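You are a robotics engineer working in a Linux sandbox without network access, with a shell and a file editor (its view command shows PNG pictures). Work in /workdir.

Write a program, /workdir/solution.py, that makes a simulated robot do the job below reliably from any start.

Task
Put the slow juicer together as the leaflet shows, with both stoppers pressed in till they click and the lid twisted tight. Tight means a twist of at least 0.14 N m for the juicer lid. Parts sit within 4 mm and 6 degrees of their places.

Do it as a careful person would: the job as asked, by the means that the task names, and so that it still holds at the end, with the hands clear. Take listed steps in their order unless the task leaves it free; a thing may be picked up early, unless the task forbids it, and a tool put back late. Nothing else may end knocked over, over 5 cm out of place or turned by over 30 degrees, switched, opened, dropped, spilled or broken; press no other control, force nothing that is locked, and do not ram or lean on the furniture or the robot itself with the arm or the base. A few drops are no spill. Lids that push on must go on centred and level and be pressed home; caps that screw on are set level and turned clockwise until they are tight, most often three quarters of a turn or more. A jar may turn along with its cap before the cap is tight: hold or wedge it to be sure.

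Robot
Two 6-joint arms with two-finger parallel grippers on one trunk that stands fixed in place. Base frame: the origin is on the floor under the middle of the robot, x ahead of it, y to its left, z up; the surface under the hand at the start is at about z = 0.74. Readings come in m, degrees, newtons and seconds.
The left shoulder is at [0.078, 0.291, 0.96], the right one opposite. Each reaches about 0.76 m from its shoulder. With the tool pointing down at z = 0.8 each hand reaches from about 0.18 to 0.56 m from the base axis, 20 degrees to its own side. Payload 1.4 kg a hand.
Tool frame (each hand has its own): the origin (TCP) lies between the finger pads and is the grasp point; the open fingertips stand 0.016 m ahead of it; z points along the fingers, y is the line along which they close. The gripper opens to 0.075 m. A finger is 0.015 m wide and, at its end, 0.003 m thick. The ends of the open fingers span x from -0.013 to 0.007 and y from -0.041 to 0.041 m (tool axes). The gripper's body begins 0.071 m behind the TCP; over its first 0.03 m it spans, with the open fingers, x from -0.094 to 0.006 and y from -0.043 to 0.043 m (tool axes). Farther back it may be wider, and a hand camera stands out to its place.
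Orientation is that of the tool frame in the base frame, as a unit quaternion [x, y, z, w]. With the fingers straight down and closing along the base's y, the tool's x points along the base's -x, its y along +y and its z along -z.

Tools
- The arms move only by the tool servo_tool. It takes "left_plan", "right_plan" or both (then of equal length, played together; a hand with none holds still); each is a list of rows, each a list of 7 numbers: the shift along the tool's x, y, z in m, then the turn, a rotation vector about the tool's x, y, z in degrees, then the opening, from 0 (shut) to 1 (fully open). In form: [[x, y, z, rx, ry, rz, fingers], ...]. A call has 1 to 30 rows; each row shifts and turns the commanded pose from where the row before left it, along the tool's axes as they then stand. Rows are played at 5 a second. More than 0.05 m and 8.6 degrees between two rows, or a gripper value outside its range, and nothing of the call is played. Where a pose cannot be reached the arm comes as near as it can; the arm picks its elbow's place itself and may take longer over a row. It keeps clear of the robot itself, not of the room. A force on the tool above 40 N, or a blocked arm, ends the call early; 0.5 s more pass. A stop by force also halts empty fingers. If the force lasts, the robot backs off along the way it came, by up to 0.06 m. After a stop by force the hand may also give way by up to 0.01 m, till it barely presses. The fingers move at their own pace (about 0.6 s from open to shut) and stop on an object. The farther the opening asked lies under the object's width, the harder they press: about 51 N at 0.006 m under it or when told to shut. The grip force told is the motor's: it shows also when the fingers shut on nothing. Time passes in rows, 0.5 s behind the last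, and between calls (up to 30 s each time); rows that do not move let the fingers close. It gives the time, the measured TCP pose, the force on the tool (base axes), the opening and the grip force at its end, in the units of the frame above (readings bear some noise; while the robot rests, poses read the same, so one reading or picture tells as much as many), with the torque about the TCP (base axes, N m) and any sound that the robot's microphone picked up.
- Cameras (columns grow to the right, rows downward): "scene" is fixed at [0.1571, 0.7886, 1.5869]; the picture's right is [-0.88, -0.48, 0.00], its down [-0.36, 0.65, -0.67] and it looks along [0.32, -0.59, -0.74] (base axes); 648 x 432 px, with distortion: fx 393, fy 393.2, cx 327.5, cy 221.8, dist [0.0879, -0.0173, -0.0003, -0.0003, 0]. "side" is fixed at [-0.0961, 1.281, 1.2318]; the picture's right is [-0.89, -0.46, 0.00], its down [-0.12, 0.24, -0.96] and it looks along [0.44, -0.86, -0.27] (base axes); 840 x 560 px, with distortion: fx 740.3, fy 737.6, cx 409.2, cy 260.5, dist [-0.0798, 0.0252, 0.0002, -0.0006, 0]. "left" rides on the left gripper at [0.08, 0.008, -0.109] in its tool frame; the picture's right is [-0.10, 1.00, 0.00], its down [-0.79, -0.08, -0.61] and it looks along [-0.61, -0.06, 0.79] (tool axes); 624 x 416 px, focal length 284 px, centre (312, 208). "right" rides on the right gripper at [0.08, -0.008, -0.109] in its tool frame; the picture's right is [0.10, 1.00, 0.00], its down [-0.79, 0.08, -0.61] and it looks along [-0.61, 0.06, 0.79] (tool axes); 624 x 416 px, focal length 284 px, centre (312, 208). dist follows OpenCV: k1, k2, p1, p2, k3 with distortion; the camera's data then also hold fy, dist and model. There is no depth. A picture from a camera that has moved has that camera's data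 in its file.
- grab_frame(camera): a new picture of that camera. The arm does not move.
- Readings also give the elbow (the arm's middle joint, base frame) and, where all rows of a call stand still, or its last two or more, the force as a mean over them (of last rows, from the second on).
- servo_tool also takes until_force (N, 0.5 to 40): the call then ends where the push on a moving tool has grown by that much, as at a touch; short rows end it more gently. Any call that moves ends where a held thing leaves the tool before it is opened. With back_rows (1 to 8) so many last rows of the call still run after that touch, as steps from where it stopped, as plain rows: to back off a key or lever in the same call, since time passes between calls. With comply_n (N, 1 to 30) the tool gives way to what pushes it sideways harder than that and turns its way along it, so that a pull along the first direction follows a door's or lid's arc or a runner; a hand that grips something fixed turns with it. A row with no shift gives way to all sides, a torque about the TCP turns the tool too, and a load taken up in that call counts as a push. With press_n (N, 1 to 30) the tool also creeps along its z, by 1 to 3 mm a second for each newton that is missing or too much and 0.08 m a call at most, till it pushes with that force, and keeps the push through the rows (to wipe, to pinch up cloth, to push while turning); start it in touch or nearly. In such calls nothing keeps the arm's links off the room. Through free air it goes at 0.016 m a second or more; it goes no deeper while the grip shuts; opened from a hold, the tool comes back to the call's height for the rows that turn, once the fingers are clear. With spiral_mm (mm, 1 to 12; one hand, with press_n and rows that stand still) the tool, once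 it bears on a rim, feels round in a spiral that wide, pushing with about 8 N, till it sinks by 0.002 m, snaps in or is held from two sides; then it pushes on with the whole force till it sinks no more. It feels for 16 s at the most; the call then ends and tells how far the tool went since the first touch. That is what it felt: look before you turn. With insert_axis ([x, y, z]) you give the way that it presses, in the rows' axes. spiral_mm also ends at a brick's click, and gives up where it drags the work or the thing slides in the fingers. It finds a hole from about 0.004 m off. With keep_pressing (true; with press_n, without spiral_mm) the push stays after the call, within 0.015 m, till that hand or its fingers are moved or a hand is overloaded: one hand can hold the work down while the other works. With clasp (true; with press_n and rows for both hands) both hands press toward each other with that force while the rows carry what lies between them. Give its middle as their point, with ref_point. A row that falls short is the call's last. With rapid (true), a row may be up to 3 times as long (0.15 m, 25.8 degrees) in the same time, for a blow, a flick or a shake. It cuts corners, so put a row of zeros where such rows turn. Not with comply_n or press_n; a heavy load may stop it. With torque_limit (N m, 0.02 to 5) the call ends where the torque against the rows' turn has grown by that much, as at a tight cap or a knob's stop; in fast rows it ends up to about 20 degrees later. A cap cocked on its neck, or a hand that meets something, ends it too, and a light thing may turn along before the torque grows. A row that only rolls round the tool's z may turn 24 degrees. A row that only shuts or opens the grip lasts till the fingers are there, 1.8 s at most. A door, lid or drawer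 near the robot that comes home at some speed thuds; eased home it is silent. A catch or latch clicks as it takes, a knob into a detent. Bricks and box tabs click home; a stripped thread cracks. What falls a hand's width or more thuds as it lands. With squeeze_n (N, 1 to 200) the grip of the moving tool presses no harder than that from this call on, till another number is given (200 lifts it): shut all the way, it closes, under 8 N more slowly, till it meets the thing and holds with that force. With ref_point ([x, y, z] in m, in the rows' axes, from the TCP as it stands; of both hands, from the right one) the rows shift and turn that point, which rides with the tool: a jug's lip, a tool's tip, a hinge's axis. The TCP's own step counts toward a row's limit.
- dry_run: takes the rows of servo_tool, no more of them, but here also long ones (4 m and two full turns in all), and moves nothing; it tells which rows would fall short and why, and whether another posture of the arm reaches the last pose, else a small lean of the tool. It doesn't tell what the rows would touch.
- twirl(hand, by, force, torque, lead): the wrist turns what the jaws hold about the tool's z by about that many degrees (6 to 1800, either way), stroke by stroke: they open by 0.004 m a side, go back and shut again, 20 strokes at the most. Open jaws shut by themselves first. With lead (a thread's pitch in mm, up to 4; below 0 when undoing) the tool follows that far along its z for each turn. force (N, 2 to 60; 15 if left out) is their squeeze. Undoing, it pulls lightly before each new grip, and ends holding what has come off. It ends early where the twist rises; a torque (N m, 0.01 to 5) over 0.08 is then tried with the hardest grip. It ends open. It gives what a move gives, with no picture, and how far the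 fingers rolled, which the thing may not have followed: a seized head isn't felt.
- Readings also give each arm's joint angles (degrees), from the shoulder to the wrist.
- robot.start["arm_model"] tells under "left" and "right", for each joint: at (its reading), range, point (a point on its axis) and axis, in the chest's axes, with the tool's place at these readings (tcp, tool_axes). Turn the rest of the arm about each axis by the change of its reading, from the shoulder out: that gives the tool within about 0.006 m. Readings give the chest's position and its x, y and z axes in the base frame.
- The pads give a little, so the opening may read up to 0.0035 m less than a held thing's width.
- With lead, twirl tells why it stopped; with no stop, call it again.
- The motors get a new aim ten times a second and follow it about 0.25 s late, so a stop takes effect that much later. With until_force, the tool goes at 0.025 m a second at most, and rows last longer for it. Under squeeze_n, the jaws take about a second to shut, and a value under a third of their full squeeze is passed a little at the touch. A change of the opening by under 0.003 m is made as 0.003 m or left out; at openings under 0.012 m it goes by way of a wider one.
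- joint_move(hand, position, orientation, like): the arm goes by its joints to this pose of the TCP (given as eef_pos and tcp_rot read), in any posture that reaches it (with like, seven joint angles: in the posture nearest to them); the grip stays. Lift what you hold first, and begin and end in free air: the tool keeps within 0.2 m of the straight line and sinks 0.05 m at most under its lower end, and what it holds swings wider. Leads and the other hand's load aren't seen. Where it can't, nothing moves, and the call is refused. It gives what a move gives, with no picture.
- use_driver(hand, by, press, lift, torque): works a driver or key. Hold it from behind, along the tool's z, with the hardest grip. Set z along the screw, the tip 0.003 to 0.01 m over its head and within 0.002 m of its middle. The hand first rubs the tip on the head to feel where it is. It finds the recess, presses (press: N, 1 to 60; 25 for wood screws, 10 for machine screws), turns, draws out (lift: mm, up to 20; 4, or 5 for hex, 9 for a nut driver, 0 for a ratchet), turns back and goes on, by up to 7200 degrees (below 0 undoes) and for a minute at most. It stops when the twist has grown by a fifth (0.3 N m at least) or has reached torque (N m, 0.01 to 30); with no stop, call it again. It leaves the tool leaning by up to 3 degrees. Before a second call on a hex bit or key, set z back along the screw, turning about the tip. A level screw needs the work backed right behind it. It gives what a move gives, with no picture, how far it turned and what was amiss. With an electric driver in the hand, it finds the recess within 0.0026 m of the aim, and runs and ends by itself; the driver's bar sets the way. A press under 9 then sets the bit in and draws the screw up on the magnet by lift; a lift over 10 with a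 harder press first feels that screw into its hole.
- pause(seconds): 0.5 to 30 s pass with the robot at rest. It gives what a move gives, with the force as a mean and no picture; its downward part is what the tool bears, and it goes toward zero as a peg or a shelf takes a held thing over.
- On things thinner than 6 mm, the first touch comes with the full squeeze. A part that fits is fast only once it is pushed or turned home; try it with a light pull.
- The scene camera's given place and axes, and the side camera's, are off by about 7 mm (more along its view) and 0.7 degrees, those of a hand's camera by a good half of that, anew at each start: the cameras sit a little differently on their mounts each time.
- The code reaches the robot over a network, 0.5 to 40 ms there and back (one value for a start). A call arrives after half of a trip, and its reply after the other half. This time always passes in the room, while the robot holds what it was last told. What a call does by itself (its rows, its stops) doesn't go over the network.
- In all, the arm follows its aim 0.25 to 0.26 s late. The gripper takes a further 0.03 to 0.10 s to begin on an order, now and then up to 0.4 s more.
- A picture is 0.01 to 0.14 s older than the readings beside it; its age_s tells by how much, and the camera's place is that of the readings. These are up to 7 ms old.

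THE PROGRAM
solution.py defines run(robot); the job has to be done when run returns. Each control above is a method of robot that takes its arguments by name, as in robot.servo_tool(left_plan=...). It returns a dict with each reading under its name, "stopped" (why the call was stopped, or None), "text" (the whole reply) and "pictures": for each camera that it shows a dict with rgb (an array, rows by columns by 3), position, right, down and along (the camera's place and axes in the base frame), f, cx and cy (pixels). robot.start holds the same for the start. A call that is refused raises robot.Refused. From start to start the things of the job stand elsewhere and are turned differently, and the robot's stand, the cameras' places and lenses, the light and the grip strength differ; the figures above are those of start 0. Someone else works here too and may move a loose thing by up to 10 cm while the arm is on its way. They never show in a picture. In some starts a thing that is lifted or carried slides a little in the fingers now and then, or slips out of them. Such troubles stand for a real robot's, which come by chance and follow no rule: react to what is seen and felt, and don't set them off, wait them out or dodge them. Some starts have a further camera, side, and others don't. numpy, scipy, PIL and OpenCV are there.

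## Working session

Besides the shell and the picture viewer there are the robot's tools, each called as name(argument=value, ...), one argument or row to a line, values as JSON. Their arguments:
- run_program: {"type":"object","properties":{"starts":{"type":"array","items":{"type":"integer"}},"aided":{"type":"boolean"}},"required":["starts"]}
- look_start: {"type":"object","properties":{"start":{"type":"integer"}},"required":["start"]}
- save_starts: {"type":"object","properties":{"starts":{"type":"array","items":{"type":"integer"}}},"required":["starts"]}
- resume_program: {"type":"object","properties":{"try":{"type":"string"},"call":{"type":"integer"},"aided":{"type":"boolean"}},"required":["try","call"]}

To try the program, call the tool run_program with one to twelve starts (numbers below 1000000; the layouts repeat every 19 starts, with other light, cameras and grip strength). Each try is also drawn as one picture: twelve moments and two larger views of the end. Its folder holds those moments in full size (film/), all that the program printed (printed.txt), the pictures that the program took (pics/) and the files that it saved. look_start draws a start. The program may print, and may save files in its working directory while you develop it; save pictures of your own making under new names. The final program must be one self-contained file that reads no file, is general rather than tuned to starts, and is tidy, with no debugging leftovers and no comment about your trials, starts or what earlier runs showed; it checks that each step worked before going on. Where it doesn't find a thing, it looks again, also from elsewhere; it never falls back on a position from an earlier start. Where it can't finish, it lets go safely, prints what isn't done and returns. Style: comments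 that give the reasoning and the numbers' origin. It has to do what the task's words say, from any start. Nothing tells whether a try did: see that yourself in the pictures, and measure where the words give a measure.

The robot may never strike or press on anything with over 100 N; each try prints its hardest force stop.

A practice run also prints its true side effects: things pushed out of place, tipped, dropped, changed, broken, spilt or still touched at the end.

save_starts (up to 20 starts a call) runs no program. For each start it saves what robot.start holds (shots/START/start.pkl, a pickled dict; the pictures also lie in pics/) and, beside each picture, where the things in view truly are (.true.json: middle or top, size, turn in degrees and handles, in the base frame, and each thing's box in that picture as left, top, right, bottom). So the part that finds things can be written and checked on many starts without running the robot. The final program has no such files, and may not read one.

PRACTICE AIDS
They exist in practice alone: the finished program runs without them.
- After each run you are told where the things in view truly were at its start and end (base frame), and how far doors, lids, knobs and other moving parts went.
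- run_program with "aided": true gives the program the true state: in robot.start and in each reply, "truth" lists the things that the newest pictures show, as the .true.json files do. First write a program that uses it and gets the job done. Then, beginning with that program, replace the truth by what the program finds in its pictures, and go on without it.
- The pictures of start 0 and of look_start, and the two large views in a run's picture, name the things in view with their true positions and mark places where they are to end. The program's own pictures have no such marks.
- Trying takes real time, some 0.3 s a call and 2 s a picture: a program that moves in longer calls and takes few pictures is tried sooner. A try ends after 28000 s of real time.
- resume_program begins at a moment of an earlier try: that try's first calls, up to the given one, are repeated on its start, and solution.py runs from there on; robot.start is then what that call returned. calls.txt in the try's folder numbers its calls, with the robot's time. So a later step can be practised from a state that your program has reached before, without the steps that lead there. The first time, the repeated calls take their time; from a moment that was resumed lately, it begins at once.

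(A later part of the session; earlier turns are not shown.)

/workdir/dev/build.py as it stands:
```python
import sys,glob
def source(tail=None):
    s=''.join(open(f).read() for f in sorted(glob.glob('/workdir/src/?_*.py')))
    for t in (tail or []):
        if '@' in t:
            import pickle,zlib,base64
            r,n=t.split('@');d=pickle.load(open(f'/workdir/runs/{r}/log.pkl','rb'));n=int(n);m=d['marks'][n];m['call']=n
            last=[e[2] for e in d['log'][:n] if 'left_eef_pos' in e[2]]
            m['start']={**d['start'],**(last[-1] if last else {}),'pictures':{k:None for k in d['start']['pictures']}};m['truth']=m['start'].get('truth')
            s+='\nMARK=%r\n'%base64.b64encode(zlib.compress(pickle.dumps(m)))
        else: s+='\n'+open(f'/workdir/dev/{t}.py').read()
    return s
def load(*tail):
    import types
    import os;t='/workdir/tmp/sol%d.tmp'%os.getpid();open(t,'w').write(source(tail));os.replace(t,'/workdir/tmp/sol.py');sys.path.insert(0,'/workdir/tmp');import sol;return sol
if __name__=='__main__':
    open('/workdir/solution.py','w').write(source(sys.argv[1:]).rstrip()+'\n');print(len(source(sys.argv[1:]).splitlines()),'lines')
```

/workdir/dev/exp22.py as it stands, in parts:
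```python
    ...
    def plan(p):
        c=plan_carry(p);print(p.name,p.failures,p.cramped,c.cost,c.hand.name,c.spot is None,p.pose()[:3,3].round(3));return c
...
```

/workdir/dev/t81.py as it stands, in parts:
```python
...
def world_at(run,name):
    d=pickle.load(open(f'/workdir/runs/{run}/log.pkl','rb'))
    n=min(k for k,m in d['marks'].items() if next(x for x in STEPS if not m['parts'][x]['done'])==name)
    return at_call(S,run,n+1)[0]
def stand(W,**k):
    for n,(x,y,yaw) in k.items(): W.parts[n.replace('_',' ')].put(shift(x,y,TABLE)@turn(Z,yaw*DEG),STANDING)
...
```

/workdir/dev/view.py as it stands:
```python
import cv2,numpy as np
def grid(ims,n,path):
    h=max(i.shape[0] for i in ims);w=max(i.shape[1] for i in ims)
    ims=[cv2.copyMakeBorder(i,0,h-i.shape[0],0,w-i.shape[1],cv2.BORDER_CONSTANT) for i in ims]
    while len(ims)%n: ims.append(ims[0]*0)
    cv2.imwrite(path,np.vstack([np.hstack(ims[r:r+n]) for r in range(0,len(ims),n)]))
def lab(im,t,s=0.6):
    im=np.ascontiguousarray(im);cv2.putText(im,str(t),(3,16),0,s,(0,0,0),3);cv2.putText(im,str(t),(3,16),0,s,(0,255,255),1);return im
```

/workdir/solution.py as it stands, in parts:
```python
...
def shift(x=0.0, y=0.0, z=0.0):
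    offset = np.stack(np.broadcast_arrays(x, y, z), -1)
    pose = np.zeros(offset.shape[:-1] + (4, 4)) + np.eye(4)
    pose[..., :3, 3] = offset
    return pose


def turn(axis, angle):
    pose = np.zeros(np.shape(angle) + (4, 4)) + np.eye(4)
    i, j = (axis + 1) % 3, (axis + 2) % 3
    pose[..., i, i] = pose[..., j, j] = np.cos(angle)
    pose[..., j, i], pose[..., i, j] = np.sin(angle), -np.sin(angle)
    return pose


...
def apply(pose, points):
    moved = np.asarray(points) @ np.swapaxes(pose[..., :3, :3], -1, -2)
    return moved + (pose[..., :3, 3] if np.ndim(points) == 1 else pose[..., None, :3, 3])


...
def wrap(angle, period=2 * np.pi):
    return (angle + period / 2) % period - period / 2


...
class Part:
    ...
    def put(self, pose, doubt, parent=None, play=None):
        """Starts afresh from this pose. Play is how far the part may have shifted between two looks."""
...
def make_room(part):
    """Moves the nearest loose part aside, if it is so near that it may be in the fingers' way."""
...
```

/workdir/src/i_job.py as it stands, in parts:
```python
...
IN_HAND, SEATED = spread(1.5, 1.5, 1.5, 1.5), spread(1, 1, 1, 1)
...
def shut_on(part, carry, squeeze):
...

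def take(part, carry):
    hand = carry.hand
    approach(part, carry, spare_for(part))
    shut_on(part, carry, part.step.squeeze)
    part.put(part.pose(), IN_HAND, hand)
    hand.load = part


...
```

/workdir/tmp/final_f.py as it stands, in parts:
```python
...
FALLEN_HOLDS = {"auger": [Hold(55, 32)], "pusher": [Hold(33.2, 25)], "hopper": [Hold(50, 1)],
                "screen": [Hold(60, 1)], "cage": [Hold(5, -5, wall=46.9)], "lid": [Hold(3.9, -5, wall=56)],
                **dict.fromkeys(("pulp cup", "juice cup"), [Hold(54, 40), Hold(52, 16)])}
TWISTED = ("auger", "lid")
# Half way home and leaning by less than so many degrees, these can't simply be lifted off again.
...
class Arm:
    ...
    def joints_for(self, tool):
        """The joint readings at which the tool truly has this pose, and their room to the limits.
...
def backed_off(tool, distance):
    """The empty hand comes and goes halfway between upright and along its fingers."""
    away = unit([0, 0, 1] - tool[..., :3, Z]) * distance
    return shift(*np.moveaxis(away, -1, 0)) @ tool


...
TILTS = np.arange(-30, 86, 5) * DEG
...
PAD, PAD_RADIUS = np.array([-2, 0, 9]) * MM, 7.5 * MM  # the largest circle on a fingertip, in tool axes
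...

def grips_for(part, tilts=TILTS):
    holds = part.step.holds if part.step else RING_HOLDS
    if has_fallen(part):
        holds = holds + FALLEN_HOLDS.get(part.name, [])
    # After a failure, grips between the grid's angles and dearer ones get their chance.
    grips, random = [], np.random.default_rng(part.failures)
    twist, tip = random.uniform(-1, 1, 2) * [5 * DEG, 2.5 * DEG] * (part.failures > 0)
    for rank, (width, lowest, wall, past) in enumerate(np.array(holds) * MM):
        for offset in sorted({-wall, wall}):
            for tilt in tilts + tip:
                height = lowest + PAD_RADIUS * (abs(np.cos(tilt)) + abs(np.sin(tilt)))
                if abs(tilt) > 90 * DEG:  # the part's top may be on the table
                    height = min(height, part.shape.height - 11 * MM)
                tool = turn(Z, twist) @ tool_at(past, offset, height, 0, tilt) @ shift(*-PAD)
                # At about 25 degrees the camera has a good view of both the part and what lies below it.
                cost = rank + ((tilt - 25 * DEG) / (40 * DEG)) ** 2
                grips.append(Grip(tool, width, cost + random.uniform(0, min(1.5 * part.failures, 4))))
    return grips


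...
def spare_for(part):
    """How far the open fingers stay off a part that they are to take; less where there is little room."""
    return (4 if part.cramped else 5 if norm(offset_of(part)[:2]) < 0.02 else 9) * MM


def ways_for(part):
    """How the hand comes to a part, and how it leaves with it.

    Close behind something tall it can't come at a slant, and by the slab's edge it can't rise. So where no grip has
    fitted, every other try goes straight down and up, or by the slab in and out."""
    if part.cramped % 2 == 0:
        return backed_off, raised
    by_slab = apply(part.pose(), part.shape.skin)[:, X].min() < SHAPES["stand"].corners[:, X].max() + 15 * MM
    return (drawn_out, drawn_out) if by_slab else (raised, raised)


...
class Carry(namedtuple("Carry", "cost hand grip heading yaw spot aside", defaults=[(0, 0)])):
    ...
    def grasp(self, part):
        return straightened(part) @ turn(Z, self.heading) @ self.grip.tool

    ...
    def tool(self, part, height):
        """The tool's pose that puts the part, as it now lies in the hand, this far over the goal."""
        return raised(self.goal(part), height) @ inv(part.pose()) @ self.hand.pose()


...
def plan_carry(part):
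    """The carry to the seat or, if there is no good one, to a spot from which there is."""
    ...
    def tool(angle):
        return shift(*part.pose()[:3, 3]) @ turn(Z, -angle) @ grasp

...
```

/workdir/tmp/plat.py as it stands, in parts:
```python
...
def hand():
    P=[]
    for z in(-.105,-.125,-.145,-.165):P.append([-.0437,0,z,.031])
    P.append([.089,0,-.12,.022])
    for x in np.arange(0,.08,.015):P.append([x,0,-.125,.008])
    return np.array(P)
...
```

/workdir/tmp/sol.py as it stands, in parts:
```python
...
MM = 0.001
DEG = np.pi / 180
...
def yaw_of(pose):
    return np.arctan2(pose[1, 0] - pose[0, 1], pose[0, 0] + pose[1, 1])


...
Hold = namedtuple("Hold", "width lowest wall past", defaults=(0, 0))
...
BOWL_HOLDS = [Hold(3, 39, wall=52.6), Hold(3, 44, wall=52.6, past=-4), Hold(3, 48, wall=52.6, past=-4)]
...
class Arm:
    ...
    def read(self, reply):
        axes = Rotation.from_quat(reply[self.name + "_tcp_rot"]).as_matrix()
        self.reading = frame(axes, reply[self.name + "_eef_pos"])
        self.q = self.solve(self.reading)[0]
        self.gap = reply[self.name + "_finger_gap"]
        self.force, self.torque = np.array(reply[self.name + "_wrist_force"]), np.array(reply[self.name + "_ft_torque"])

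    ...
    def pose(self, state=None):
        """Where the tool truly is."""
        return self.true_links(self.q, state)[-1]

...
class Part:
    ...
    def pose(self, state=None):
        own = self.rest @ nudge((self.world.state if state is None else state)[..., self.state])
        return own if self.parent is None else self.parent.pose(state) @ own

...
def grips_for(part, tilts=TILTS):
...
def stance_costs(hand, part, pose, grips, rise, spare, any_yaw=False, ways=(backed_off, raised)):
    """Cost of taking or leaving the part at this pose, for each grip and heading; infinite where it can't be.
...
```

```bash
cd /workdir; cat > dev/t109.py <<'EOF'
exec(open('/workdir/dev/t81.py').read().split("if __name__")[0])
W=world_at('068_start203','bowl');p=W.parts['bowl'];print(p.pose()[:3,3],yaw_of(p.pose())/DEG, p.shape.height)
T=np.arange(50,86,5)*DEG
def count(sp): return int(np.isfinite(stance_costs(W.arms[0],p,p.pose(),grips_for(p,T),.04,sp*MM)).sum())
for extra in [Hold(3,44,52.6,-4),Hold(3,48,52.6,-4),Hold(3,48,52.0,-9),Hold(3,48,51,-14),Hold(3,50,52,-9),Hold(3,50,51,-14),Hold(3,49,49,-19)]:
 for sp in 9,13,18:
  BOWL_HOLDS[:]=[extra]
  out=[]
  for x in .807,.815,.825:
    stand(W,cage=(.482,.232,115),bowl=(x,.211,78));r=[]
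    for f in range(7): p.failures=f;r.append(count(sp))
    out.append((x,r))
  print(tuple(extra),sp,out,flush=True)
EOF
timeout 200 python3 dev/t109.py; ls runs | tail -7; grep -n "bowl" runs/*start298/*.txt | head -8
```

```text
[0.8 0.2 0.7] 78.00198979517322 0.058
(3, 44, 52.6, -4) 9 [(0.807, [0, 0, 0, 0, 0, 0, 0]), (0.815, [0, 0, 0, 0, 0, 0, 0]), (0.825, [0, 0, 0, 0, 0, 0, 0])]
(3, 44, 52.6, -4) 13 [(0.807, [0, 0, 0, 0, 0, 0, 0]), (0.815, [0, 0, 0, 0, 0, 0, 0]), (0.825, [0, 0, 0, 0, 0, 0, 0])]
(3, 44, 52.6, -4) 18 [(0.807, [3, 0, 0, 0, 2, 5, 0]), (0.815, [0, 0, 0, 0, 0, 0, 0]), (0.825, [0, 0, 0, 0, 0, 0, 0])]
(3, 48, 52.6, -4) 9 [(0.807, [2, 0, 0, 0, 2, 5, 0]), (0.815, [0, 0, 0, 0, 0, 0, 0]), (0.825, [0, 0, 0, 0, 0, 0, 0])]
(3, 48, 52.6, -4) 13 [(0.807, [2, 6, 0, 0, 2, 5, 0]), (0.815, [0, 0, 0, 0, 0, 0, 0]), (0.825, [0, 0, 0, 0, 0, 0, 0])]
(3, 48, 52.6, -4) 18 [(0.807, [2, 6, 0, 0, 2, 5, 0]), (0.815, [0, 0, 0, 0, 0, 0, 0]), (0.825, [0, 0, 0, 0, 0, 0, 0])]
(3, 48, 52.0, -9) 9 [(0.807, [0, 0, 3, 3, 0, 0, 4]), (0.815, [0, 0, 0, 0, 0, 0, 0]), (0.825, [0, 0, 0, 0, 0, 0, 0])]
(3, 48, 52.0, -9) 13 [(0.807, [6, 8, 3, 3, 5, 7, 4]), (0.815, [0, 4, 0, 0, 0, 3, 0]), (0.825, [0, 0, 0, 0, 0, 0, 0])]
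(3, 48, 52.0, -9) 18 [(0.807, [6, 8, 3, 3, 5, 7, 4]), (0.815, [0, 4, 0, 0, 0, 3, 0]), (0.825, [0, 0, 0, 0, 0, 0, 0])]
(3, 48, 51, -14) 9 [(0.807, [0, 0, 0, 0, 0, 0, 0]), (0.815, [0, 0, 0, 0, 0, 0, 0]), (0.825, [0, 0, 0, 0, 0, 0, 0])]
(3, 48, 51, -14) 13 [(0.807, [0, 4, 6, 5, 0, 2, 6]), (0.815, [0, 0, 0, 0, 0, 0, 2]), (0.825, [0, 0, 0, 0, 0, 0, 0])]
(3, 48, 51, -14) 18 [(0.807, [6, 12, 6, 5, 8, 10, 6]), (0.815, [3, 6, 0, 0, 4, 5, 2]), (0.825, [0, 0, 0, 0, 0, 0, 0])]
(3, 50, 52, -9) 9 [(0.807, [6, 8, 3, 11, 5, 7, 4]), (0.815, [0, 4, 0, 5, 0, 3, 0]), (0.825, [0, 0, 0, 0, 0, 0, 0])]
(3, 50, 52, -9) 13 [(0.807, [6, 8, 3, 11, 5, 7, 4]), (0.815, [0, 4, 0, 5, 0, 3, 0]), (0.825, [0, 0, 0, 0, 0, 0, 0])]
(3, 50, 52, -9) 18 [(0.807, [6, 8, 3, 11, 5, 7, 4]), (0.815, [0, 4, 0, 5, 0, 3, 0]), (0.825, [0, 0, 0, 0, 0, 0, 0])]
(3, 50, 51, -14) 9 [(0.807, [5, 4, 4, 3, 7, 9, 4]), (0.815, [3, 0, 0, 0, 4, 5, 1]), (0.825, [0, 0, 0, 0, 0, 0, 0])]
(3, 50, 51, -14) 13 [(0.807, [6, 12, 6, 13, 8, 9, 6]), (0.815, [3, 6, 0, 8, 4, 5, 2]), (0.825, [0, 0, 0, 2, 0, 0, 0])]
(3, 50, 51, -14) 18 [(0.807, [6, 12, 6, 13, 8, 9, 6]), (0.815, [3, 6, 0, 8, 4, 5, 2]), (0.825, [0, 0, 0, 2, 0, 0, 0])]
(3, 49, 49, -19) 9 [(0.807, [2, 0, 0, 0, 1, 0, 0]), (0.815, [0, 0, 0, 0, 0, 0, 0]), (0.825, [0, 0, 0, 0, 0, 0, 0])]
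(3, 49, 49, -19) 13 [(0.807, [2, 6, 7, 8, 1, 4, 1]), (0.815, [0, 0, 4, 4, 0, 0, 1]), (0.825, [0, 0, 0, 0, 0, 0, 0])]
(3, 49, 49, -19) 18 [(0.807, [10, 16, 7, 8, 9, 12, 6]), (0.815, [6, 6, 4, 4, 4, 7, 6]), (0.825, [0, 2, 0, 0, 0, 1, 0])]
094_start296
095_start297
095_start298
095_start299
095_start300
095_start301
095_start302
runs/095_start298/printed.txt:1:Giving up, as the bowl doesn't get into its place. Not done: bowl, seal, cage, screen, auger, pulp stopper, juice stopper, lid, hopper, pusher
```

```bash
cd /workdir; cp -r src tmp/src_ctx19_start; python3 - <<'EOF'
def edit(path, old, new):
    s = open(path).read()
    assert s.count(old) == 1, (path, old, s.count(old))
    open(path, 'w').write(s.replace(old, new))
edit('src/b_shapes.py', '''TWISTED = ("auger", "lid")''',
'''# The last resort at the very end of the reach: the wall is pinched on its near half, and swings to lie flat.
FAR_HOLDS = {"bowl": [Hold(3, 48, wall=52, past=-9), Hold(3, 49, wall=51, past=-14)]}
TWISTED = ("auger", "lid")''')
edit('src/g_plan.py', '''def grips_for(part, tilts=TILTS):''',
'''def far_out(part):
    """Whether no grip has fitted the part, and it is so far off that only a stretched arm gets there."""
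    distance = min(norm((hand.shoulder - part.pose()[:3, 3])[:2]) for hand in part.world.arms)
    return part.cramped > 0 and part.name in FAR_HOLDS and distance > 0.7


def grips_for(part, tilts=TILTS):''')
edit('src/g_plan.py', '''        holds = holds + FALLEN_HOLDS.get(part.name, [])
''', '''        holds = holds + FALLEN_HOLDS.get(part.name, [])
    elif far_out(part):
        holds = holds + FAR_HOLDS[part.name]
''')
edit('src/g_plan.py', '''    return (4 if part.cramped else''',
'''    if far_out(part):  # nearly level fingers come along the curved wall, and need a wide gap for that
        return 18 * MM
    return (4 if part.cramped else''')
edit('src/g_plan.py', '''    if part.cramped % 2 == 0:''', '''    if part.cramped % 2 == 0 or far_out(part):''')
EOF
python3 dev/build.py; awk 'length>120' solution.py | head; wc -l solution.py; diff solution.py tmp/final_f.py; grep -n "cramped" solution.py
cat > dev/t110.py <<'EOF'
exec(open('/workdir/dev/t81.py').read().split("if __name__")[0])
import time
W=world_at('068_start203','bowl');p=W.parts['bowl']
for x in .807,.815:
  stand(W,cage=(.482,.232,115),bowl=(x,.211,78))
  for f in 2,3,4:
    p.failures=f;p.cramped=f-1;t=time.time()
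    c=plan_carry(p);print(x,f,far_out(p),round(c.cost,1),c.hand.name,None if c.spot is None else c.spot[:3,3],(c.grip.tool@np.r_[PAD,1])[:3]*1000,round(time.time()-t,1),flush=True)
    if np.isfinite(c.cost): print('   approach room', c.hand.joints_for(backed_off(c.grasp(p),.05))[1]/DEG)
EOF
timeout 100 python3 dev/t110.py
```

```text
2376 lines
2376 solution.py
385,386d384
< # The last resort at the very end of the reach: the wall is pinched on its near half, and swings to lie flat.
< FAR_HOLDS = {"bowl": [Hold(3, 48, wall=52, past=-9), Hold(3, 49, wall=51, past=-14)]}
1462,1467d1459
< def far_out(part):
<     """Whether no grip has fitted the part, and it is so far off that only a stretched arm gets there."""
<     distance = min(norm((hand.shoulder - part.pose()[:3, 3])[:2]) for hand in part.world.arms)
<     return part.cramped > 0 and part.name in FAR_HOLDS and distance > 0.7
< 
< 
1472,1473d1463
<     elif far_out(part):
<         holds = holds + FAR_HOLDS[part.name]
1551,1552d1540
<     if far_out(part):  # nearly level fingers come along the curved wall, and need a wide gap for that
<         return 18 * MM
1561c1549
<     if part.cramped % 2 == 0 or far_out(part):
---
>     if part.cramped % 2 == 0:
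2309,2316d2296
< def stances_without(part, other):
<     """In how many ways the part could be taken if the other weren't there."""
<     rest, other.rest = other.rest, raised(other.rest, -1)
<     count = np.isfinite(take_costs(part, grips_for(part))).sum()
<     other.rest = rest
<     return count
< 
< 
2318,2326c2298,2302
<     """Moves the loose part aside that is most in the arm's way, or else one that is near enough to hinder."""
<     world, skin = part.world, apply(part.pose(), part.shape.skin)
<     stances = np.isfinite(take_costs(part, grips_for(part))).sum()
<     ranks = {other: (stances - stances_without(part, other), other.shape.distance(apply(inv(other.pose()), skin)).min())
<              for other in world.known_parts() if other.step and other.parent is None and other is not part}
<     if ranks and min(ranks.values()) < (0, 0.04):
<         shoulder = min((hand.shoulder for hand in world.arms), key=lambda place: norm(place - skin[0]))
<         # The lane from the shoulder to the part has to stay free; the wrist swings out by about 8 cm.
<         world.reserved = [footprint(np.vstack([np.vstack([skin, shoulder]) + (0, y, 0) for y in (-0.08, 0.08)]))]
---
>     """Moves the nearest loose part aside, if it is so near that it may be in the fingers' way."""
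>     skin = apply(part.pose(), part.shape.skin)
>     gaps = {other: other.shape.distance(apply(inv(other.pose()), skin)).min() for other in part.world.known_parts()
>             if other.step and other.parent is None and other is not part}
>     if min(gaps.values(), default=1) < 0.04:
2328,2329c2304
<             persist(min(ranks, key=ranks.get), plan_aside, 2)
<         world.reserved = []
---
>             persist(min(gaps, key=gaps.get), plan_aside, 2)
787:        self.cramped = 0  # how often no grip has fitted where it lies
1465:    return part.cramped > 0 and part.name in FAR_HOLDS and distance > 0.7
1553:    return (4 if part.cramped else 5 if norm(offset_of(part)[:2]) < 0.02 else 9) * MM
1561:    if part.cramped % 2 == 0 or far_out(part):
1973:    part.cramped = 0
2354:                part.cramped += 1
0.807 2 True 15.7 left [0.7 0.3 0.7] [-11.9  51.5  59. ] 1.5
   approach room 20.258626265267125
0.807 3 True 18.1 left [0.7 0.3 0.7] [-5.2 52.5 58. ] 1.4
   approach room 17.608132159572207
0.807 4 True 15.6 left [0.7 0.3 0.7] [-8.1 52.1 54. ] 1.4
   approach room 17.920094280621285
0.815 2 True inf left None [ -2.2 -52.6  49.3] 1.4
0.815 3 True inf left None [ -3.8 -52.5  49.3] 1.4
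0.815 4 True 19.4 left [0.7 0.3 0.7] [-17.9  49.8  59. ] 1.4
   approach room 18.32142396797835
```

```bash
cd /workdir; grep -n "def spread" -A5 solution.py; grep -n "    def fit_part" -A32 solution.py; grep -n "    def study" -A26 solution.py; grep -n "    def look" -A6 solution.py; grep -n "    def put" -A16 solution.py
```

```text
109:def spread(across, up, lean, yaw):
110-    """Standard deviations of a pose, given in mm and degrees."""
111-    return np.array([across * MM, across * MM, up * MM, lean * DEG, lean * DEG, yaw * DEG])
112-
113-
114-def tool_at(x, y, z, heading, tilt):
922:    def fit_part(self, view, part, loose=0, shaded=False):
923-        """Looks for a part near where it is thought to be; it may have shifted by loose times its play.
924-
925-        In deep shade the paints can't be trusted, and any edge has to do."""
926-        def pose_for(state):
927-            return inv(self.camera(view, state)) @ part.pose(state)
928-
929-        def edges_at(pose, spacing):
930-            return Edges.of_shape(view, part.shape, part.squash(), pose, others, spacing, shaded)
931-
932-        if view.arm:
933-            self.follow(view.arm, view.q)
934-        others = self.scene(view, part)
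935-        pose, rates = self.linearise(pose_for)
936-        doubt = rates @ self.covariance @ rates.T + np.diag((spread(0.3, 0.3, 0.3, 0.3) + loose * part.play) ** 2)
937-        fit = Fit(edges_at, pose, doubt)
938-        # In a wide search a few edge points match something by chance, so they have to match all the better.
939-        chance = 3 / max(fit.support, 1) if loose > 1 else 0
940-        fit.good = fit.quality > (self.GOOD_IN_SHADE if shaded else self.GOOD) + chance
941-        if fit.good and not self.absorb(pose_for, fit, 25):
942-            fit.good = False
943-            if loose:
944-                self.forget(part.state, 1, loose * part.play)
945-                fit.good = self.absorb(pose_for, fit, 40)
946-        return fit
947-
948-    def fit_base(self, view):
949-        """Now and then a stretched arm lies a centimetre beside its readings, and nothing fits in its picture.
950-
951-        The base is bold enough to be found all the same, and so puts the arm right. It may have been nudged, too."""
952-        fit = self.fit_part(view, self.base)
953-        if view.arm and fit.support > 100 and fit.quality < (self.GOOD + self.BARE) / 2:
954-            covariance = self.covariance.copy()
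962:    def study(self, view, watched=None):
963-        """Updates everything from one picture, the largest landmarks first. Returns the watched part's fit."""
964-        to_camera = inv(self.camera(view))
965-
966-        def size(part):
967-            middle, radius = part.shape.ball()
968-            middle = apply(to_camera @ part.pose(), middle)
969-            off_axis = np.arccos(unit(middle)[Z]) - np.arcsin(min(radius / norm(middle), 1))
970-            return radius / norm(middle) * (off_axis < 50 * DEG) * (0.3 if part.name in FAINT else 1)
971-
972-        for part in sorted(self.known_parts(), key=size, reverse=True):
973-            if part is not watched and size(part) > (0.02 if view.arm else 0):
974-                fit = self.fit_base(view) if part is self.base else self.fit_part(view, part)
975-                if fit.support > (25 if view.arm else 8):
976-                    part.missed = 0 if fit.good else part.missed + (fit.quality < self.BARE)
977-        fit = None
978-        for loose, shaded in ((1, False), (3, False), (0, True)) if watched else ():
979-            fit = self.fit_part(view, watched, loose, shaded)
980-            if fit.good:
981-                watched.missed = 0
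982-                break
983-        return fit
984-
985-
986-FAINT = ("juice cup", "bowl", "leaflet")  # poor landmarks: clear, or only roughly measured
987-
988-# ---------------------------------------------------------------------------
1444:    def look(self, watched=None):
1445-        return self.world.study(self.world.view(self.name), watched)
1446-
1447-
1448-# ---------------------------------------------------------------------------
1449-# Choosing hand and grip. The arms are short for this table, so most grips have to be tilted.
1450-# ---------------------------------------------------------------------------
803:    def put(self, pose, doubt, parent=None, play=None):
804-        """Starts afresh from this pose. Play is how far the part may have shifted between two looks."""
805-        self.known, self.parent, self.missed = True, parent, 0
806-        self.rest = pose if parent is None else inv(parent.pose()) @ pose
807-        self.play = doubt if play is None else play
808-        self.world.forget(self.state, 0, doubt)
809-        self.world.state[self.state] = 0
810-
811-
812-class World:
813-    # The share of a shape's edges that a picture has to confirm, and what it may where the thing isn't.
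814-    GOOD, GOOD_IN_SHADE, BARE = 0.33, 0.52, 0.22
815-
816-    def __init__(self, robot):
817-        self.robot, self.state, self.covariance = robot, np.zeros(0), np.zeros((0, 0))
818-        self.arms = [Hand(self, "left"), Hand(self, "right")]
819-        self.room_cameras = {name: self.enlarge(np.zeros(6), spread(7, 12, 0.7, 0.7))
```

```bash
cd /workdir; grep -n "^def wrap" -A3 solution.py; python3 - <<'EOF'
def edit(path, old, new):
    s = open(path).read()
    assert s.count(old) == 1, (path, old, s.count(old))
    open(path, 'w').write(s.replace(old, new))
edit('src/i_job.py', '''def take(part, carry):
''', '''def swung(part, hand):
    """The part's pose once its round wall has turned to lie flat between the pads."""
    pad, across = apply(hand.pose(), PAD), hand.pose()[:3, Y]
    outward = pad - part.pose()[:3, 3]
    angle = wrap(np.arctan2(across[Y], across[X]) - np.arctan2(outward[Y], outward[X]), np.pi)
    return shift(*pad) @ turn(Z, angle) @ shift(*-pad) @ part.pose()


def take(part, carry):
''')
edit('src/i_job.py', '''    shut_on(part, carry, part.step.squeeze)
    part.put(part.pose(), IN_HAND, hand)
''', '''    shut_on(part, carry, part.step.squeeze)
    part.put(swung(part, hand) if far_out(part) else part.pose(), IN_HAND, hand)
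''')
EOF
python3 dev/build.py; awk 'length>120' solution.py | head; python3 -m pyflakes solution.py 2>&1 | head -3
cat > dev/t110.py <<'EOF'
exec(open('/workdir/dev/t81.py').read().split("if __name__")[0])
W=world_at('068_start203','bowl');p=W.parts['bowl']
stand(W,cage=(.482,.232,115),bowl=(.807,.211,78))
p.failures=2;p.cramped=1
c=plan_carry(p)
class H:
    def pose(self): return c.grasp(p)
s=swung(p,H());print(apply(inv(c.grasp(p)),p.pose()[:3,3])*1000,apply(inv(c.grasp(p)),s[:3,3])*1000,yaw_of(s)/DEG, s[:3,3]*1000)
# exercise the aside branch of make_room without a robot
import builtins
g=make_room.__globals__;old=g['persist']
g['persist']=lambda part,plan,tries: print('would move',part.name,round(plan(part).cost,1),len(W.reserved))
make_room(p)
stand(W,cage=(.45,.30,115),bowl=(.57,.30,90));make_room(p);print(W.reserved)
EOF
timeout 100 python3 dev/t110.py; cp solution.py tmp/final_g.py
```

```text
93:def wrap(angle, period=2 * np.pi):
94-    return (angle + period / 2) % period - period / 2
95-
96-
2384 lines
python3.13: No module named pyflakes
[ 44.9 -51.   47.5] [ 51.1 -52.9  34.9] 62.64986350757561 [794.  205.4 740. ]
would move cage 0.2 1
[]
```

run_program(
  starts=[317,303,304,305,306,307],
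)

```text
start 317: the program ran to its end; ended at 812 s after 641 calls; force stops 0; side effects: none; picture: runs/096_start317/film.png
truly, at the start (base frame, m): juicer base middle [0.57, -0.01, 0.818], turned -90.0 degrees; juice cup middle [0.473, -0.426, 0.783], turned -97.0 degrees; pulp cup middle [0.355, 0.111, 0.783], turned -87.0 degrees; cup sieve middle [0.427, -0.126, 0.752], turned -100.0 degrees; juicer bowl middle [0.807, 0.211, 0.769], turned 78.0 degrees; shaft seal middle [0.684, -0.133, 0.744], turned -140.0 degrees; wiper cage middle [0.482, 0.232, 0.773], turned 115.0 degrees; juicing screen middle [0.406, 0.391, 0.779], turned 70.0 degrees; auger middle [0.354, -0.284, 0.784], turned -87.0 degrees; hopper middle [0.63, -0.432, 0.762], turned 108.0 degrees; pusher middle [0.387, -0.418, 0.788], turned -179.0 degrees; spout stopper middle [0.336, -0.122, 0.75], turned -151.0 degrees; spout stopper middle [0.359, 0.018, 0.75], turned 104.0 degrees; juicer lid middle [0.527, -0.26, 0.792], turned -170.0 degrees
truly, at the end (base frame, m): juicer base middle [0.538, 0.021, 0.818], turned -79.0 degrees; juice cup middle [0.556, -0.076, 0.795], turned -5.0 degrees; pulp cup middle [0.519, 0.116, 0.795], turned -105.0 degrees; cup sieve middle [0.558, -0.075, 0.836], turned -68.0 degrees; juicer bowl middle [0.538, 0.022, 0.894], turned -79.0 degrees; wiper cage middle [0.538, 0.021, 0.902], turned 101.0 degrees; juicing screen middle [0.538, 0.021, 0.908], turned 30.0 degrees; auger middle [0.539, 0.021, 0.921], turned -70.0 degrees; hopper middle [0.537, 0.022, 1.027], turned 153.0 degrees; pusher middle [0.538, 0.022, 1.019], turned -159.0 degrees; spout stopper middle [0.553, -0.057, 0.896], turned -110.0 degrees; spout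 stopper middle [0.522, 0.1, 0.896], turned 85.0 degrees; juicer lid middle [0.538, 0.022, 0.967], turned 31.0 degrees

start 303: the program ran to its end; ended at 673 s after 543 calls; force stops 0; side effects: none; picture: runs/096_start303/film.png
truly, at the start (base frame, m): juicer base middle [0.512, 0.089, 0.818], turned -84.0 degrees; juice cup middle [0.249, -0.386, 0.783], turned 127.0 degrees; pulp cup middle [0.267, 0.166, 0.783], turned -101.0 degrees; cup sieve middle [0.234, -0.077, 0.752], turned 87.0 degrees; juicer bowl middle [0.494, 0.364, 0.769], turned 58.0 degrees; shaft seal middle [0.324, -0.345, 0.744], turned 54.0 degrees; wiper cage middle [0.306, 0.292, 0.773], turned 135.0 degrees; juicing screen middle [0.321, 0.055, 0.779], turned 177.0 degrees; auger middle [0.354, -0.057, 0.784], turned -173.0 degrees; hopper middle [0.475, -0.418, 0.762], turned 153.0 degrees; pusher middle [0.35, -0.167, 0.788], turned 102.0 degrees; spout stopper middle [0.41, -0.122, 0.75], turned 14.0 degrees; spout stopper middle [0.221, -0.213, 0.75], turned -45.0 degrees; juicer lid middle [0.474, -0.244, 0.792], turned -89.0 degrees
truly, at the end (base frame, m): juicer base middle [0.512, 0.089, 0.818], turned -84.0 degrees; juice cup middle [0.523, -0.008, 0.795], turned -65.0 degrees; cup sieve middle [0.522, -0.007, 0.836], turned 23.0 degrees; juicer bowl middle [0.512, 0.09, 0.894], turned -85.0 degrees; wiper cage middle [0.512, 0.091, 0.902], turned 95.0 degrees; juicing screen middle [0.513, 0.09, 0.908], turned -167.0 degrees; auger middle [0.512, 0.089, 0.921], turned -150.0 degrees; hopper middle [0.512, 0.091, 1.027], turned -145.0 degrees; pusher middle [0.512, 0.091, 1.019], turned 138.0 degrees; spout stopper middle [0.519,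 0.011, 0.896], turned 111.0 degrees; juicer lid middle [0.512, 0.09, 0.967], turned 116.0 degrees

start 304: the program ran to its end; ended at 823 s after 610 calls; force stops 1, the hardest at 349 N; side effects: none; picture: runs/096_start304/film.png
truly, at the start (base frame, m): juicer base middle [0.589, 0.145, 0.818], turned -80.0 degrees; juice cup middle [0.389, -0.37, 0.783], turned 37.0 degrees; pulp cup middle [0.348, 0.374, 0.783], turned 19.0 degrees; cup sieve middle [0.416, 0.01, 0.752], turned -77.0 degrees; juicer bowl middle [0.642, 0.453, 0.769], turned -129.0 degrees; shaft seal middle [0.369, -0.072, 0.744], turned -175.0 degrees; wiper cage middle [0.454, 0.376, 0.773], turned -88.0 degrees; juicing screen middle [0.441, 0.55, 0.779], turned 132.0 degrees; auger middle [0.385, 0.232, 0.784], turned -171.0 degrees; hopper middle [0.531, -0.33, 0.762], turned -109.0 degrees; pusher middle [0.494, -0.144, 0.788], turned 0.0 degrees; spout stopper middle [0.431, 0.075, 0.75], turned -13.0 degrees; spout stopper middle [0.328, 0.063, 0.75], turned -126.0 degrees; juicer lid middle [0.62, -0.164, 0.792], turned -167.0 degrees
truly, at the end (base frame, m): juicer base middle [0.589, 0.142, 0.818], turned -80.0 degrees; juice cup middle [0.606, 0.046, 0.795], turned 109.0 degrees; pulp cup middle [0.572, 0.239, 0.795], turned -57.0 degrees; cup sieve middle [0.606, 0.046, 0.836], turned -68.0 degrees; juicer bowl middle [0.589, 0.143, 0.894], turned -81.0 degrees; wiper cage middle [0.59, 0.144, 0.902], turned -81.0 degrees; juicing screen middle [0.588, 0.144, 0.908], turned 82.0 degrees; auger middle [0.589, 0.142, 0.922], turned 165.0 degrees; hopper middle [0.588, 0.143, 1.027], turned -18.0 degrees; pusher middle [0.588, 0.143, 1.019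], turned 19.0 degrees; spout stopper middle [0.577, 0.222, 0.896], turned -35.0 degrees; spout stopper middle [0.601, 0.064, 0.896], turned -136.0 degrees; juicer lid middle [0.589, 0.143, 0.967], turned 30.0 degrees

start 305: the program ran to its end; ended at 963 s after 750 calls; force stops 0; side effects: none; picture: runs/096_start305/film.png
truly, at the start (base frame, m): juicer base middle [0.55, 0.101, 0.818], turned 5.0 degrees; juice cup middle [0.422, -0.285, 0.783], turned -109.0 degrees; pulp cup middle [0.383, 0.234, 0.783], turned 15.0 degrees; cup sieve middle [0.35, 0.155, 0.752], turned -90.0 degrees; juicer bowl middle [0.602, 0.351, 0.769], turned -140.0 degrees; shaft seal middle [0.329, -0.094, 0.744], turned -48.0 degrees; wiper cage middle [0.407, 0.432, 0.773], turned -82.0 degrees; juicing screen middle [0.414, 0.619, 0.779], turned 107.0 degrees; auger middle [0.42, -0.039, 0.784], turned -65.0 degrees; hopper middle [0.631, -0.296, 0.762], turned 136.0 degrees; pusher middle [0.418, -0.127, 0.788], turned -78.0 degrees; spout stopper middle [0.351, 0.094, 0.75], turned -50.0 degrees; spout stopper middle [0.336, -0.148, 0.75], turned 129.0 degrees; juicer lid middle [0.622, -0.065, 0.792], turned -91.0 degrees
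truly, at the end (base frame, m): juicer base middle [0.513, 0.103, 0.818], turned 4.0 degrees; juice cup middle [0.612, 0.11, 0.795], turned -99.0 degrees; pulp cup middle [0.414, 0.095, 0.795], turned 9.0 degrees; cup sieve middle [0.612, 0.11, 0.836], turned -100.0 degrees; juicer bowl middle [0.512, 0.103, 0.894], turned 3.0 degrees; wiper cage middle [0.512, 0.103, 0.902], turned -177.0 degrees; juicing screen middle [0.512, 0.103, 0.908], turned 31.0 degrees; auger middle [0.513, 0.103, 0.922], turned -64.0 degrees; hopper middle [0.512, 0.103, 1.027], turned -174.0 degrees; pusher middle [0.513, 0.103, 1.019], turned -107.0 degrees; spout stopper middle [0.592, 0.107, 0.896], turned 3.0 degrees; spout stopper middle [0.432, 0.099, 0.896], turned 172.0 degrees; juicer lid middle [0.512, 0.103, 0.967], turned 91.0 degrees

start 306: the program ran to its end; ended at 688 s after 547 calls; force stops 0; side effects: none; picture: runs/096_start306/film.png
truly, at the start (base frame, m): juicer base middle [0.427, -0.013, 0.818], turned 178.0 degrees; juice cup middle [0.338, -0.319, 0.783], turned -7.0 degrees; pulp cup middle [0.233, 0.068, 0.783], turned -161.0 degrees; cup sieve middle [0.394, -0.155, 0.752], turned 126.0 degrees; juicer bowl middle [0.57, 0.186, 0.769], turned 164.0 degrees; shaft seal middle [0.232, -0.115, 0.744], turned 64.0 degrees; wiper cage middle [0.371, 0.178, 0.773], turned -109.0 degrees; juicing screen middle [0.257, 0.319, 0.779], turned 79.0 degrees; auger middle [0.222, -0.224, 0.784], turned -154.0 degrees; hopper middle [0.415, -0.494, 0.762], turned 29.0 degrees; pusher middle [0.529, -0.512, 0.788], turned 108.0 degrees; spout stopper middle [0.289, -0.456, 0.75], turned 8.0 degrees; spout stopper middle [0.24, -0.374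, 0.75], turned 159.0 degrees; juicer lid middle [0.456, -0.285, 0.792], turned -169.0 degrees; juicer leaflet middle [0.71, -0.307, 0.873], turned -91.0 degrees
truly, at the end (base frame, m): juicer base middle [0.427, -0.013, 0.818], turned 178.0 degrees; juice cup middle [0.329, -0.008, 0.795], turned 11.0 degrees; pulp cup middle [0.526, -0.017, 0.795], turned 169.0 degrees; cup sieve middle [0.329, -0.008, 0.836], turned 134.0 degrees; juicer bowl middle [0.428, -0.013, 0.894], turned 176.0 degrees; wiper cage middle [0.428, -0.013, 0.902], turned 175.0 degrees; juicing screen middle [0.427, -0.014, 0.908], turned 64.0 degrees; auger middle [0.427, -0.012, 0.921], turned -124.0 degrees; hopper middle [0.428, -0.013, 1.027], turned 93.0 degrees; pusher middle [0.429, -0.012, 1.019], turned 165.0 degrees; spout stopper middle [0.348, -0.008, 0.896], turned 65.0 degrees; spout stopper middle [0.507, -0.018, 0.896], turned 96.0 degrees; juicer lid middle [0.428, -0.013, 0.967], turned -13.0 degrees

start 307: the program ran to its end; ended at 820 s after 626 calls; force stops 0; side effects: none; picture: runs/096_start307/film.png
truly, at the start (base frame, m): juicer base middle [0.591, 0.053, 0.818], turned 81.0 degrees; juice cup middle [0.537, -0.389, 0.783], turned 9.0 degrees; pulp cup middle [0.364, 0.409, 0.783], turned 143.0 degrees; cup sieve middle [0.365, 0.072, 0.752], turned 155.0 degrees; juicer bowl middle [0.635, 0.39, 0.769], turned 83.0 degrees; shaft seal middle [0.396, 0.172, 0.744], turned 93.0 degrees; wiper cage middle [0.472, 0.267, 0.773], turned 1.0 degrees; juicing screen middle [0.488, 0.419, 0.779], turned -59.0 degrees; auger middle [0.411, -0.051, 0.784], turned -10.0 degrees; hopper middle [0.674, -0.428, 0.762], turned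 18.0 degrees; pusher middle [0.482, -0.238, 0.788], turned -87.0 degrees; spout stopper middle [0.457, 0.132, 0.75], turned 123.0 degrees; spout stopper middle [0.37, -0.132, 0.75], turned 34.0 degrees; juicer lid middle [0.655, -0.26, 0.792], turned 88.0 degrees
truly, at the end (base frame, m): juicer base middle [0.57, 0.055, 0.818], turned 92.0 degrees; juice cup middle [0.567, 0.153, 0.795], turned 25.0 degrees; pulp cup middle [0.572, -0.043, 0.795], turned 115.0 degrees; cup sieve middle [0.568, 0.152, 0.836], turned 137.0 degrees; juicer bowl middle [0.57, 0.054, 0.894], turned 91.0 degrees; wiper cage middle [0.569, 0.055, 0.902], turned -88.0 degrees; juicing screen middle [0.569, 0.054, 0.908], turned -99.0 degrees; auger middle [0.57, 0.055, 0.921], turned -21.0 degrees; hopper middle [0.57, 0.055, 1.027], turned 64.0 degrees; pusher middle [0.57, 0.055, 1.019], turned -66.0 degrees; spout stopper middle [0.569, 0.134, 0.896], turned 82.0 degrees; spout stopper middle [0.57, -0.026, 0.896], turned 66.0 degrees; juicer lid middle [0.57, 0.054, 0.967], turned -82.0 degrees
```

```bash
cd /workdir; ls runs/096_start304 | head; cat runs/096_start30[3-7]/printed.txt runs/096_start317/printed.txt; grep -n -i "stop" runs/096_start304/calls.txt | cut -c1-400 | head; head -5 runs/096_start304/calls.txt | cut -c1-300; cat dev/upics.py | head -40; cat dev/seq.py | head -30
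```

```text
calls.txt
film
film.png
pics
printed.txt
solution.py
1 3.0 s servo_tool
2 5.2 s servo_tool
3 5.2 s grab_frame
4 5.2 s grab_frame
5 8.2 s servo_tool
# pictures of an unrecorded run by call number
import sys,glob,cv2;sys.path.insert(0,'dev')
from view import *
run=sys.argv[1];calls=[int(l.split()[0]) for l in open(f'runs/{run}/calls.txt') if 'grab' in l]
fs=[f for f in sorted(glob.glob(f'runs/{run}/pics/*.png')) if not f.split('/')[-1].startswith('000')]
print(len(calls),len(fs))
crop=eval(sys.argv[4]) if len(sys.argv)>4 else (0,624,0,416,1);ims=[]
for c,f in zip(calls,fs):
    if c in eval(sys.argv[2]):
        im=cv2.imread(f)
        if 'left' in f or 'right' in f: im=im[crop[2]:crop[3],crop[0]:crop[1]][::-1,::-1]
        ims.append(lab(cv2.resize(im,None,fx=crop[4],fy=crop[4],interpolation=cv2.INTER_CUBIC),f'{c}'))
grid(ims,int(sys.argv[3]),'tmp/a.png');print(len(ims))
import sys,glob
for run in sys.argv[1:]:
    calls=[int(l.split()[0]) for l in open(f'{run}/calls.txt') if 'grab' in l]
    fs=[f for f in sorted(glob.glob(f'{run}/pics/*.png'),key=lambda f:int(f.split('/')[-1].split('_')[0])) if not f.split('/')[-1].startswith('000')]
    s='';
    for c,f in zip(calls,fs):
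        n=f.split('_')[-1][:-4]
        if n=='scene': s+=f' |{c} '
        elif n!='side': s+=n[0]
    print(run[5:],s,'\n')
```

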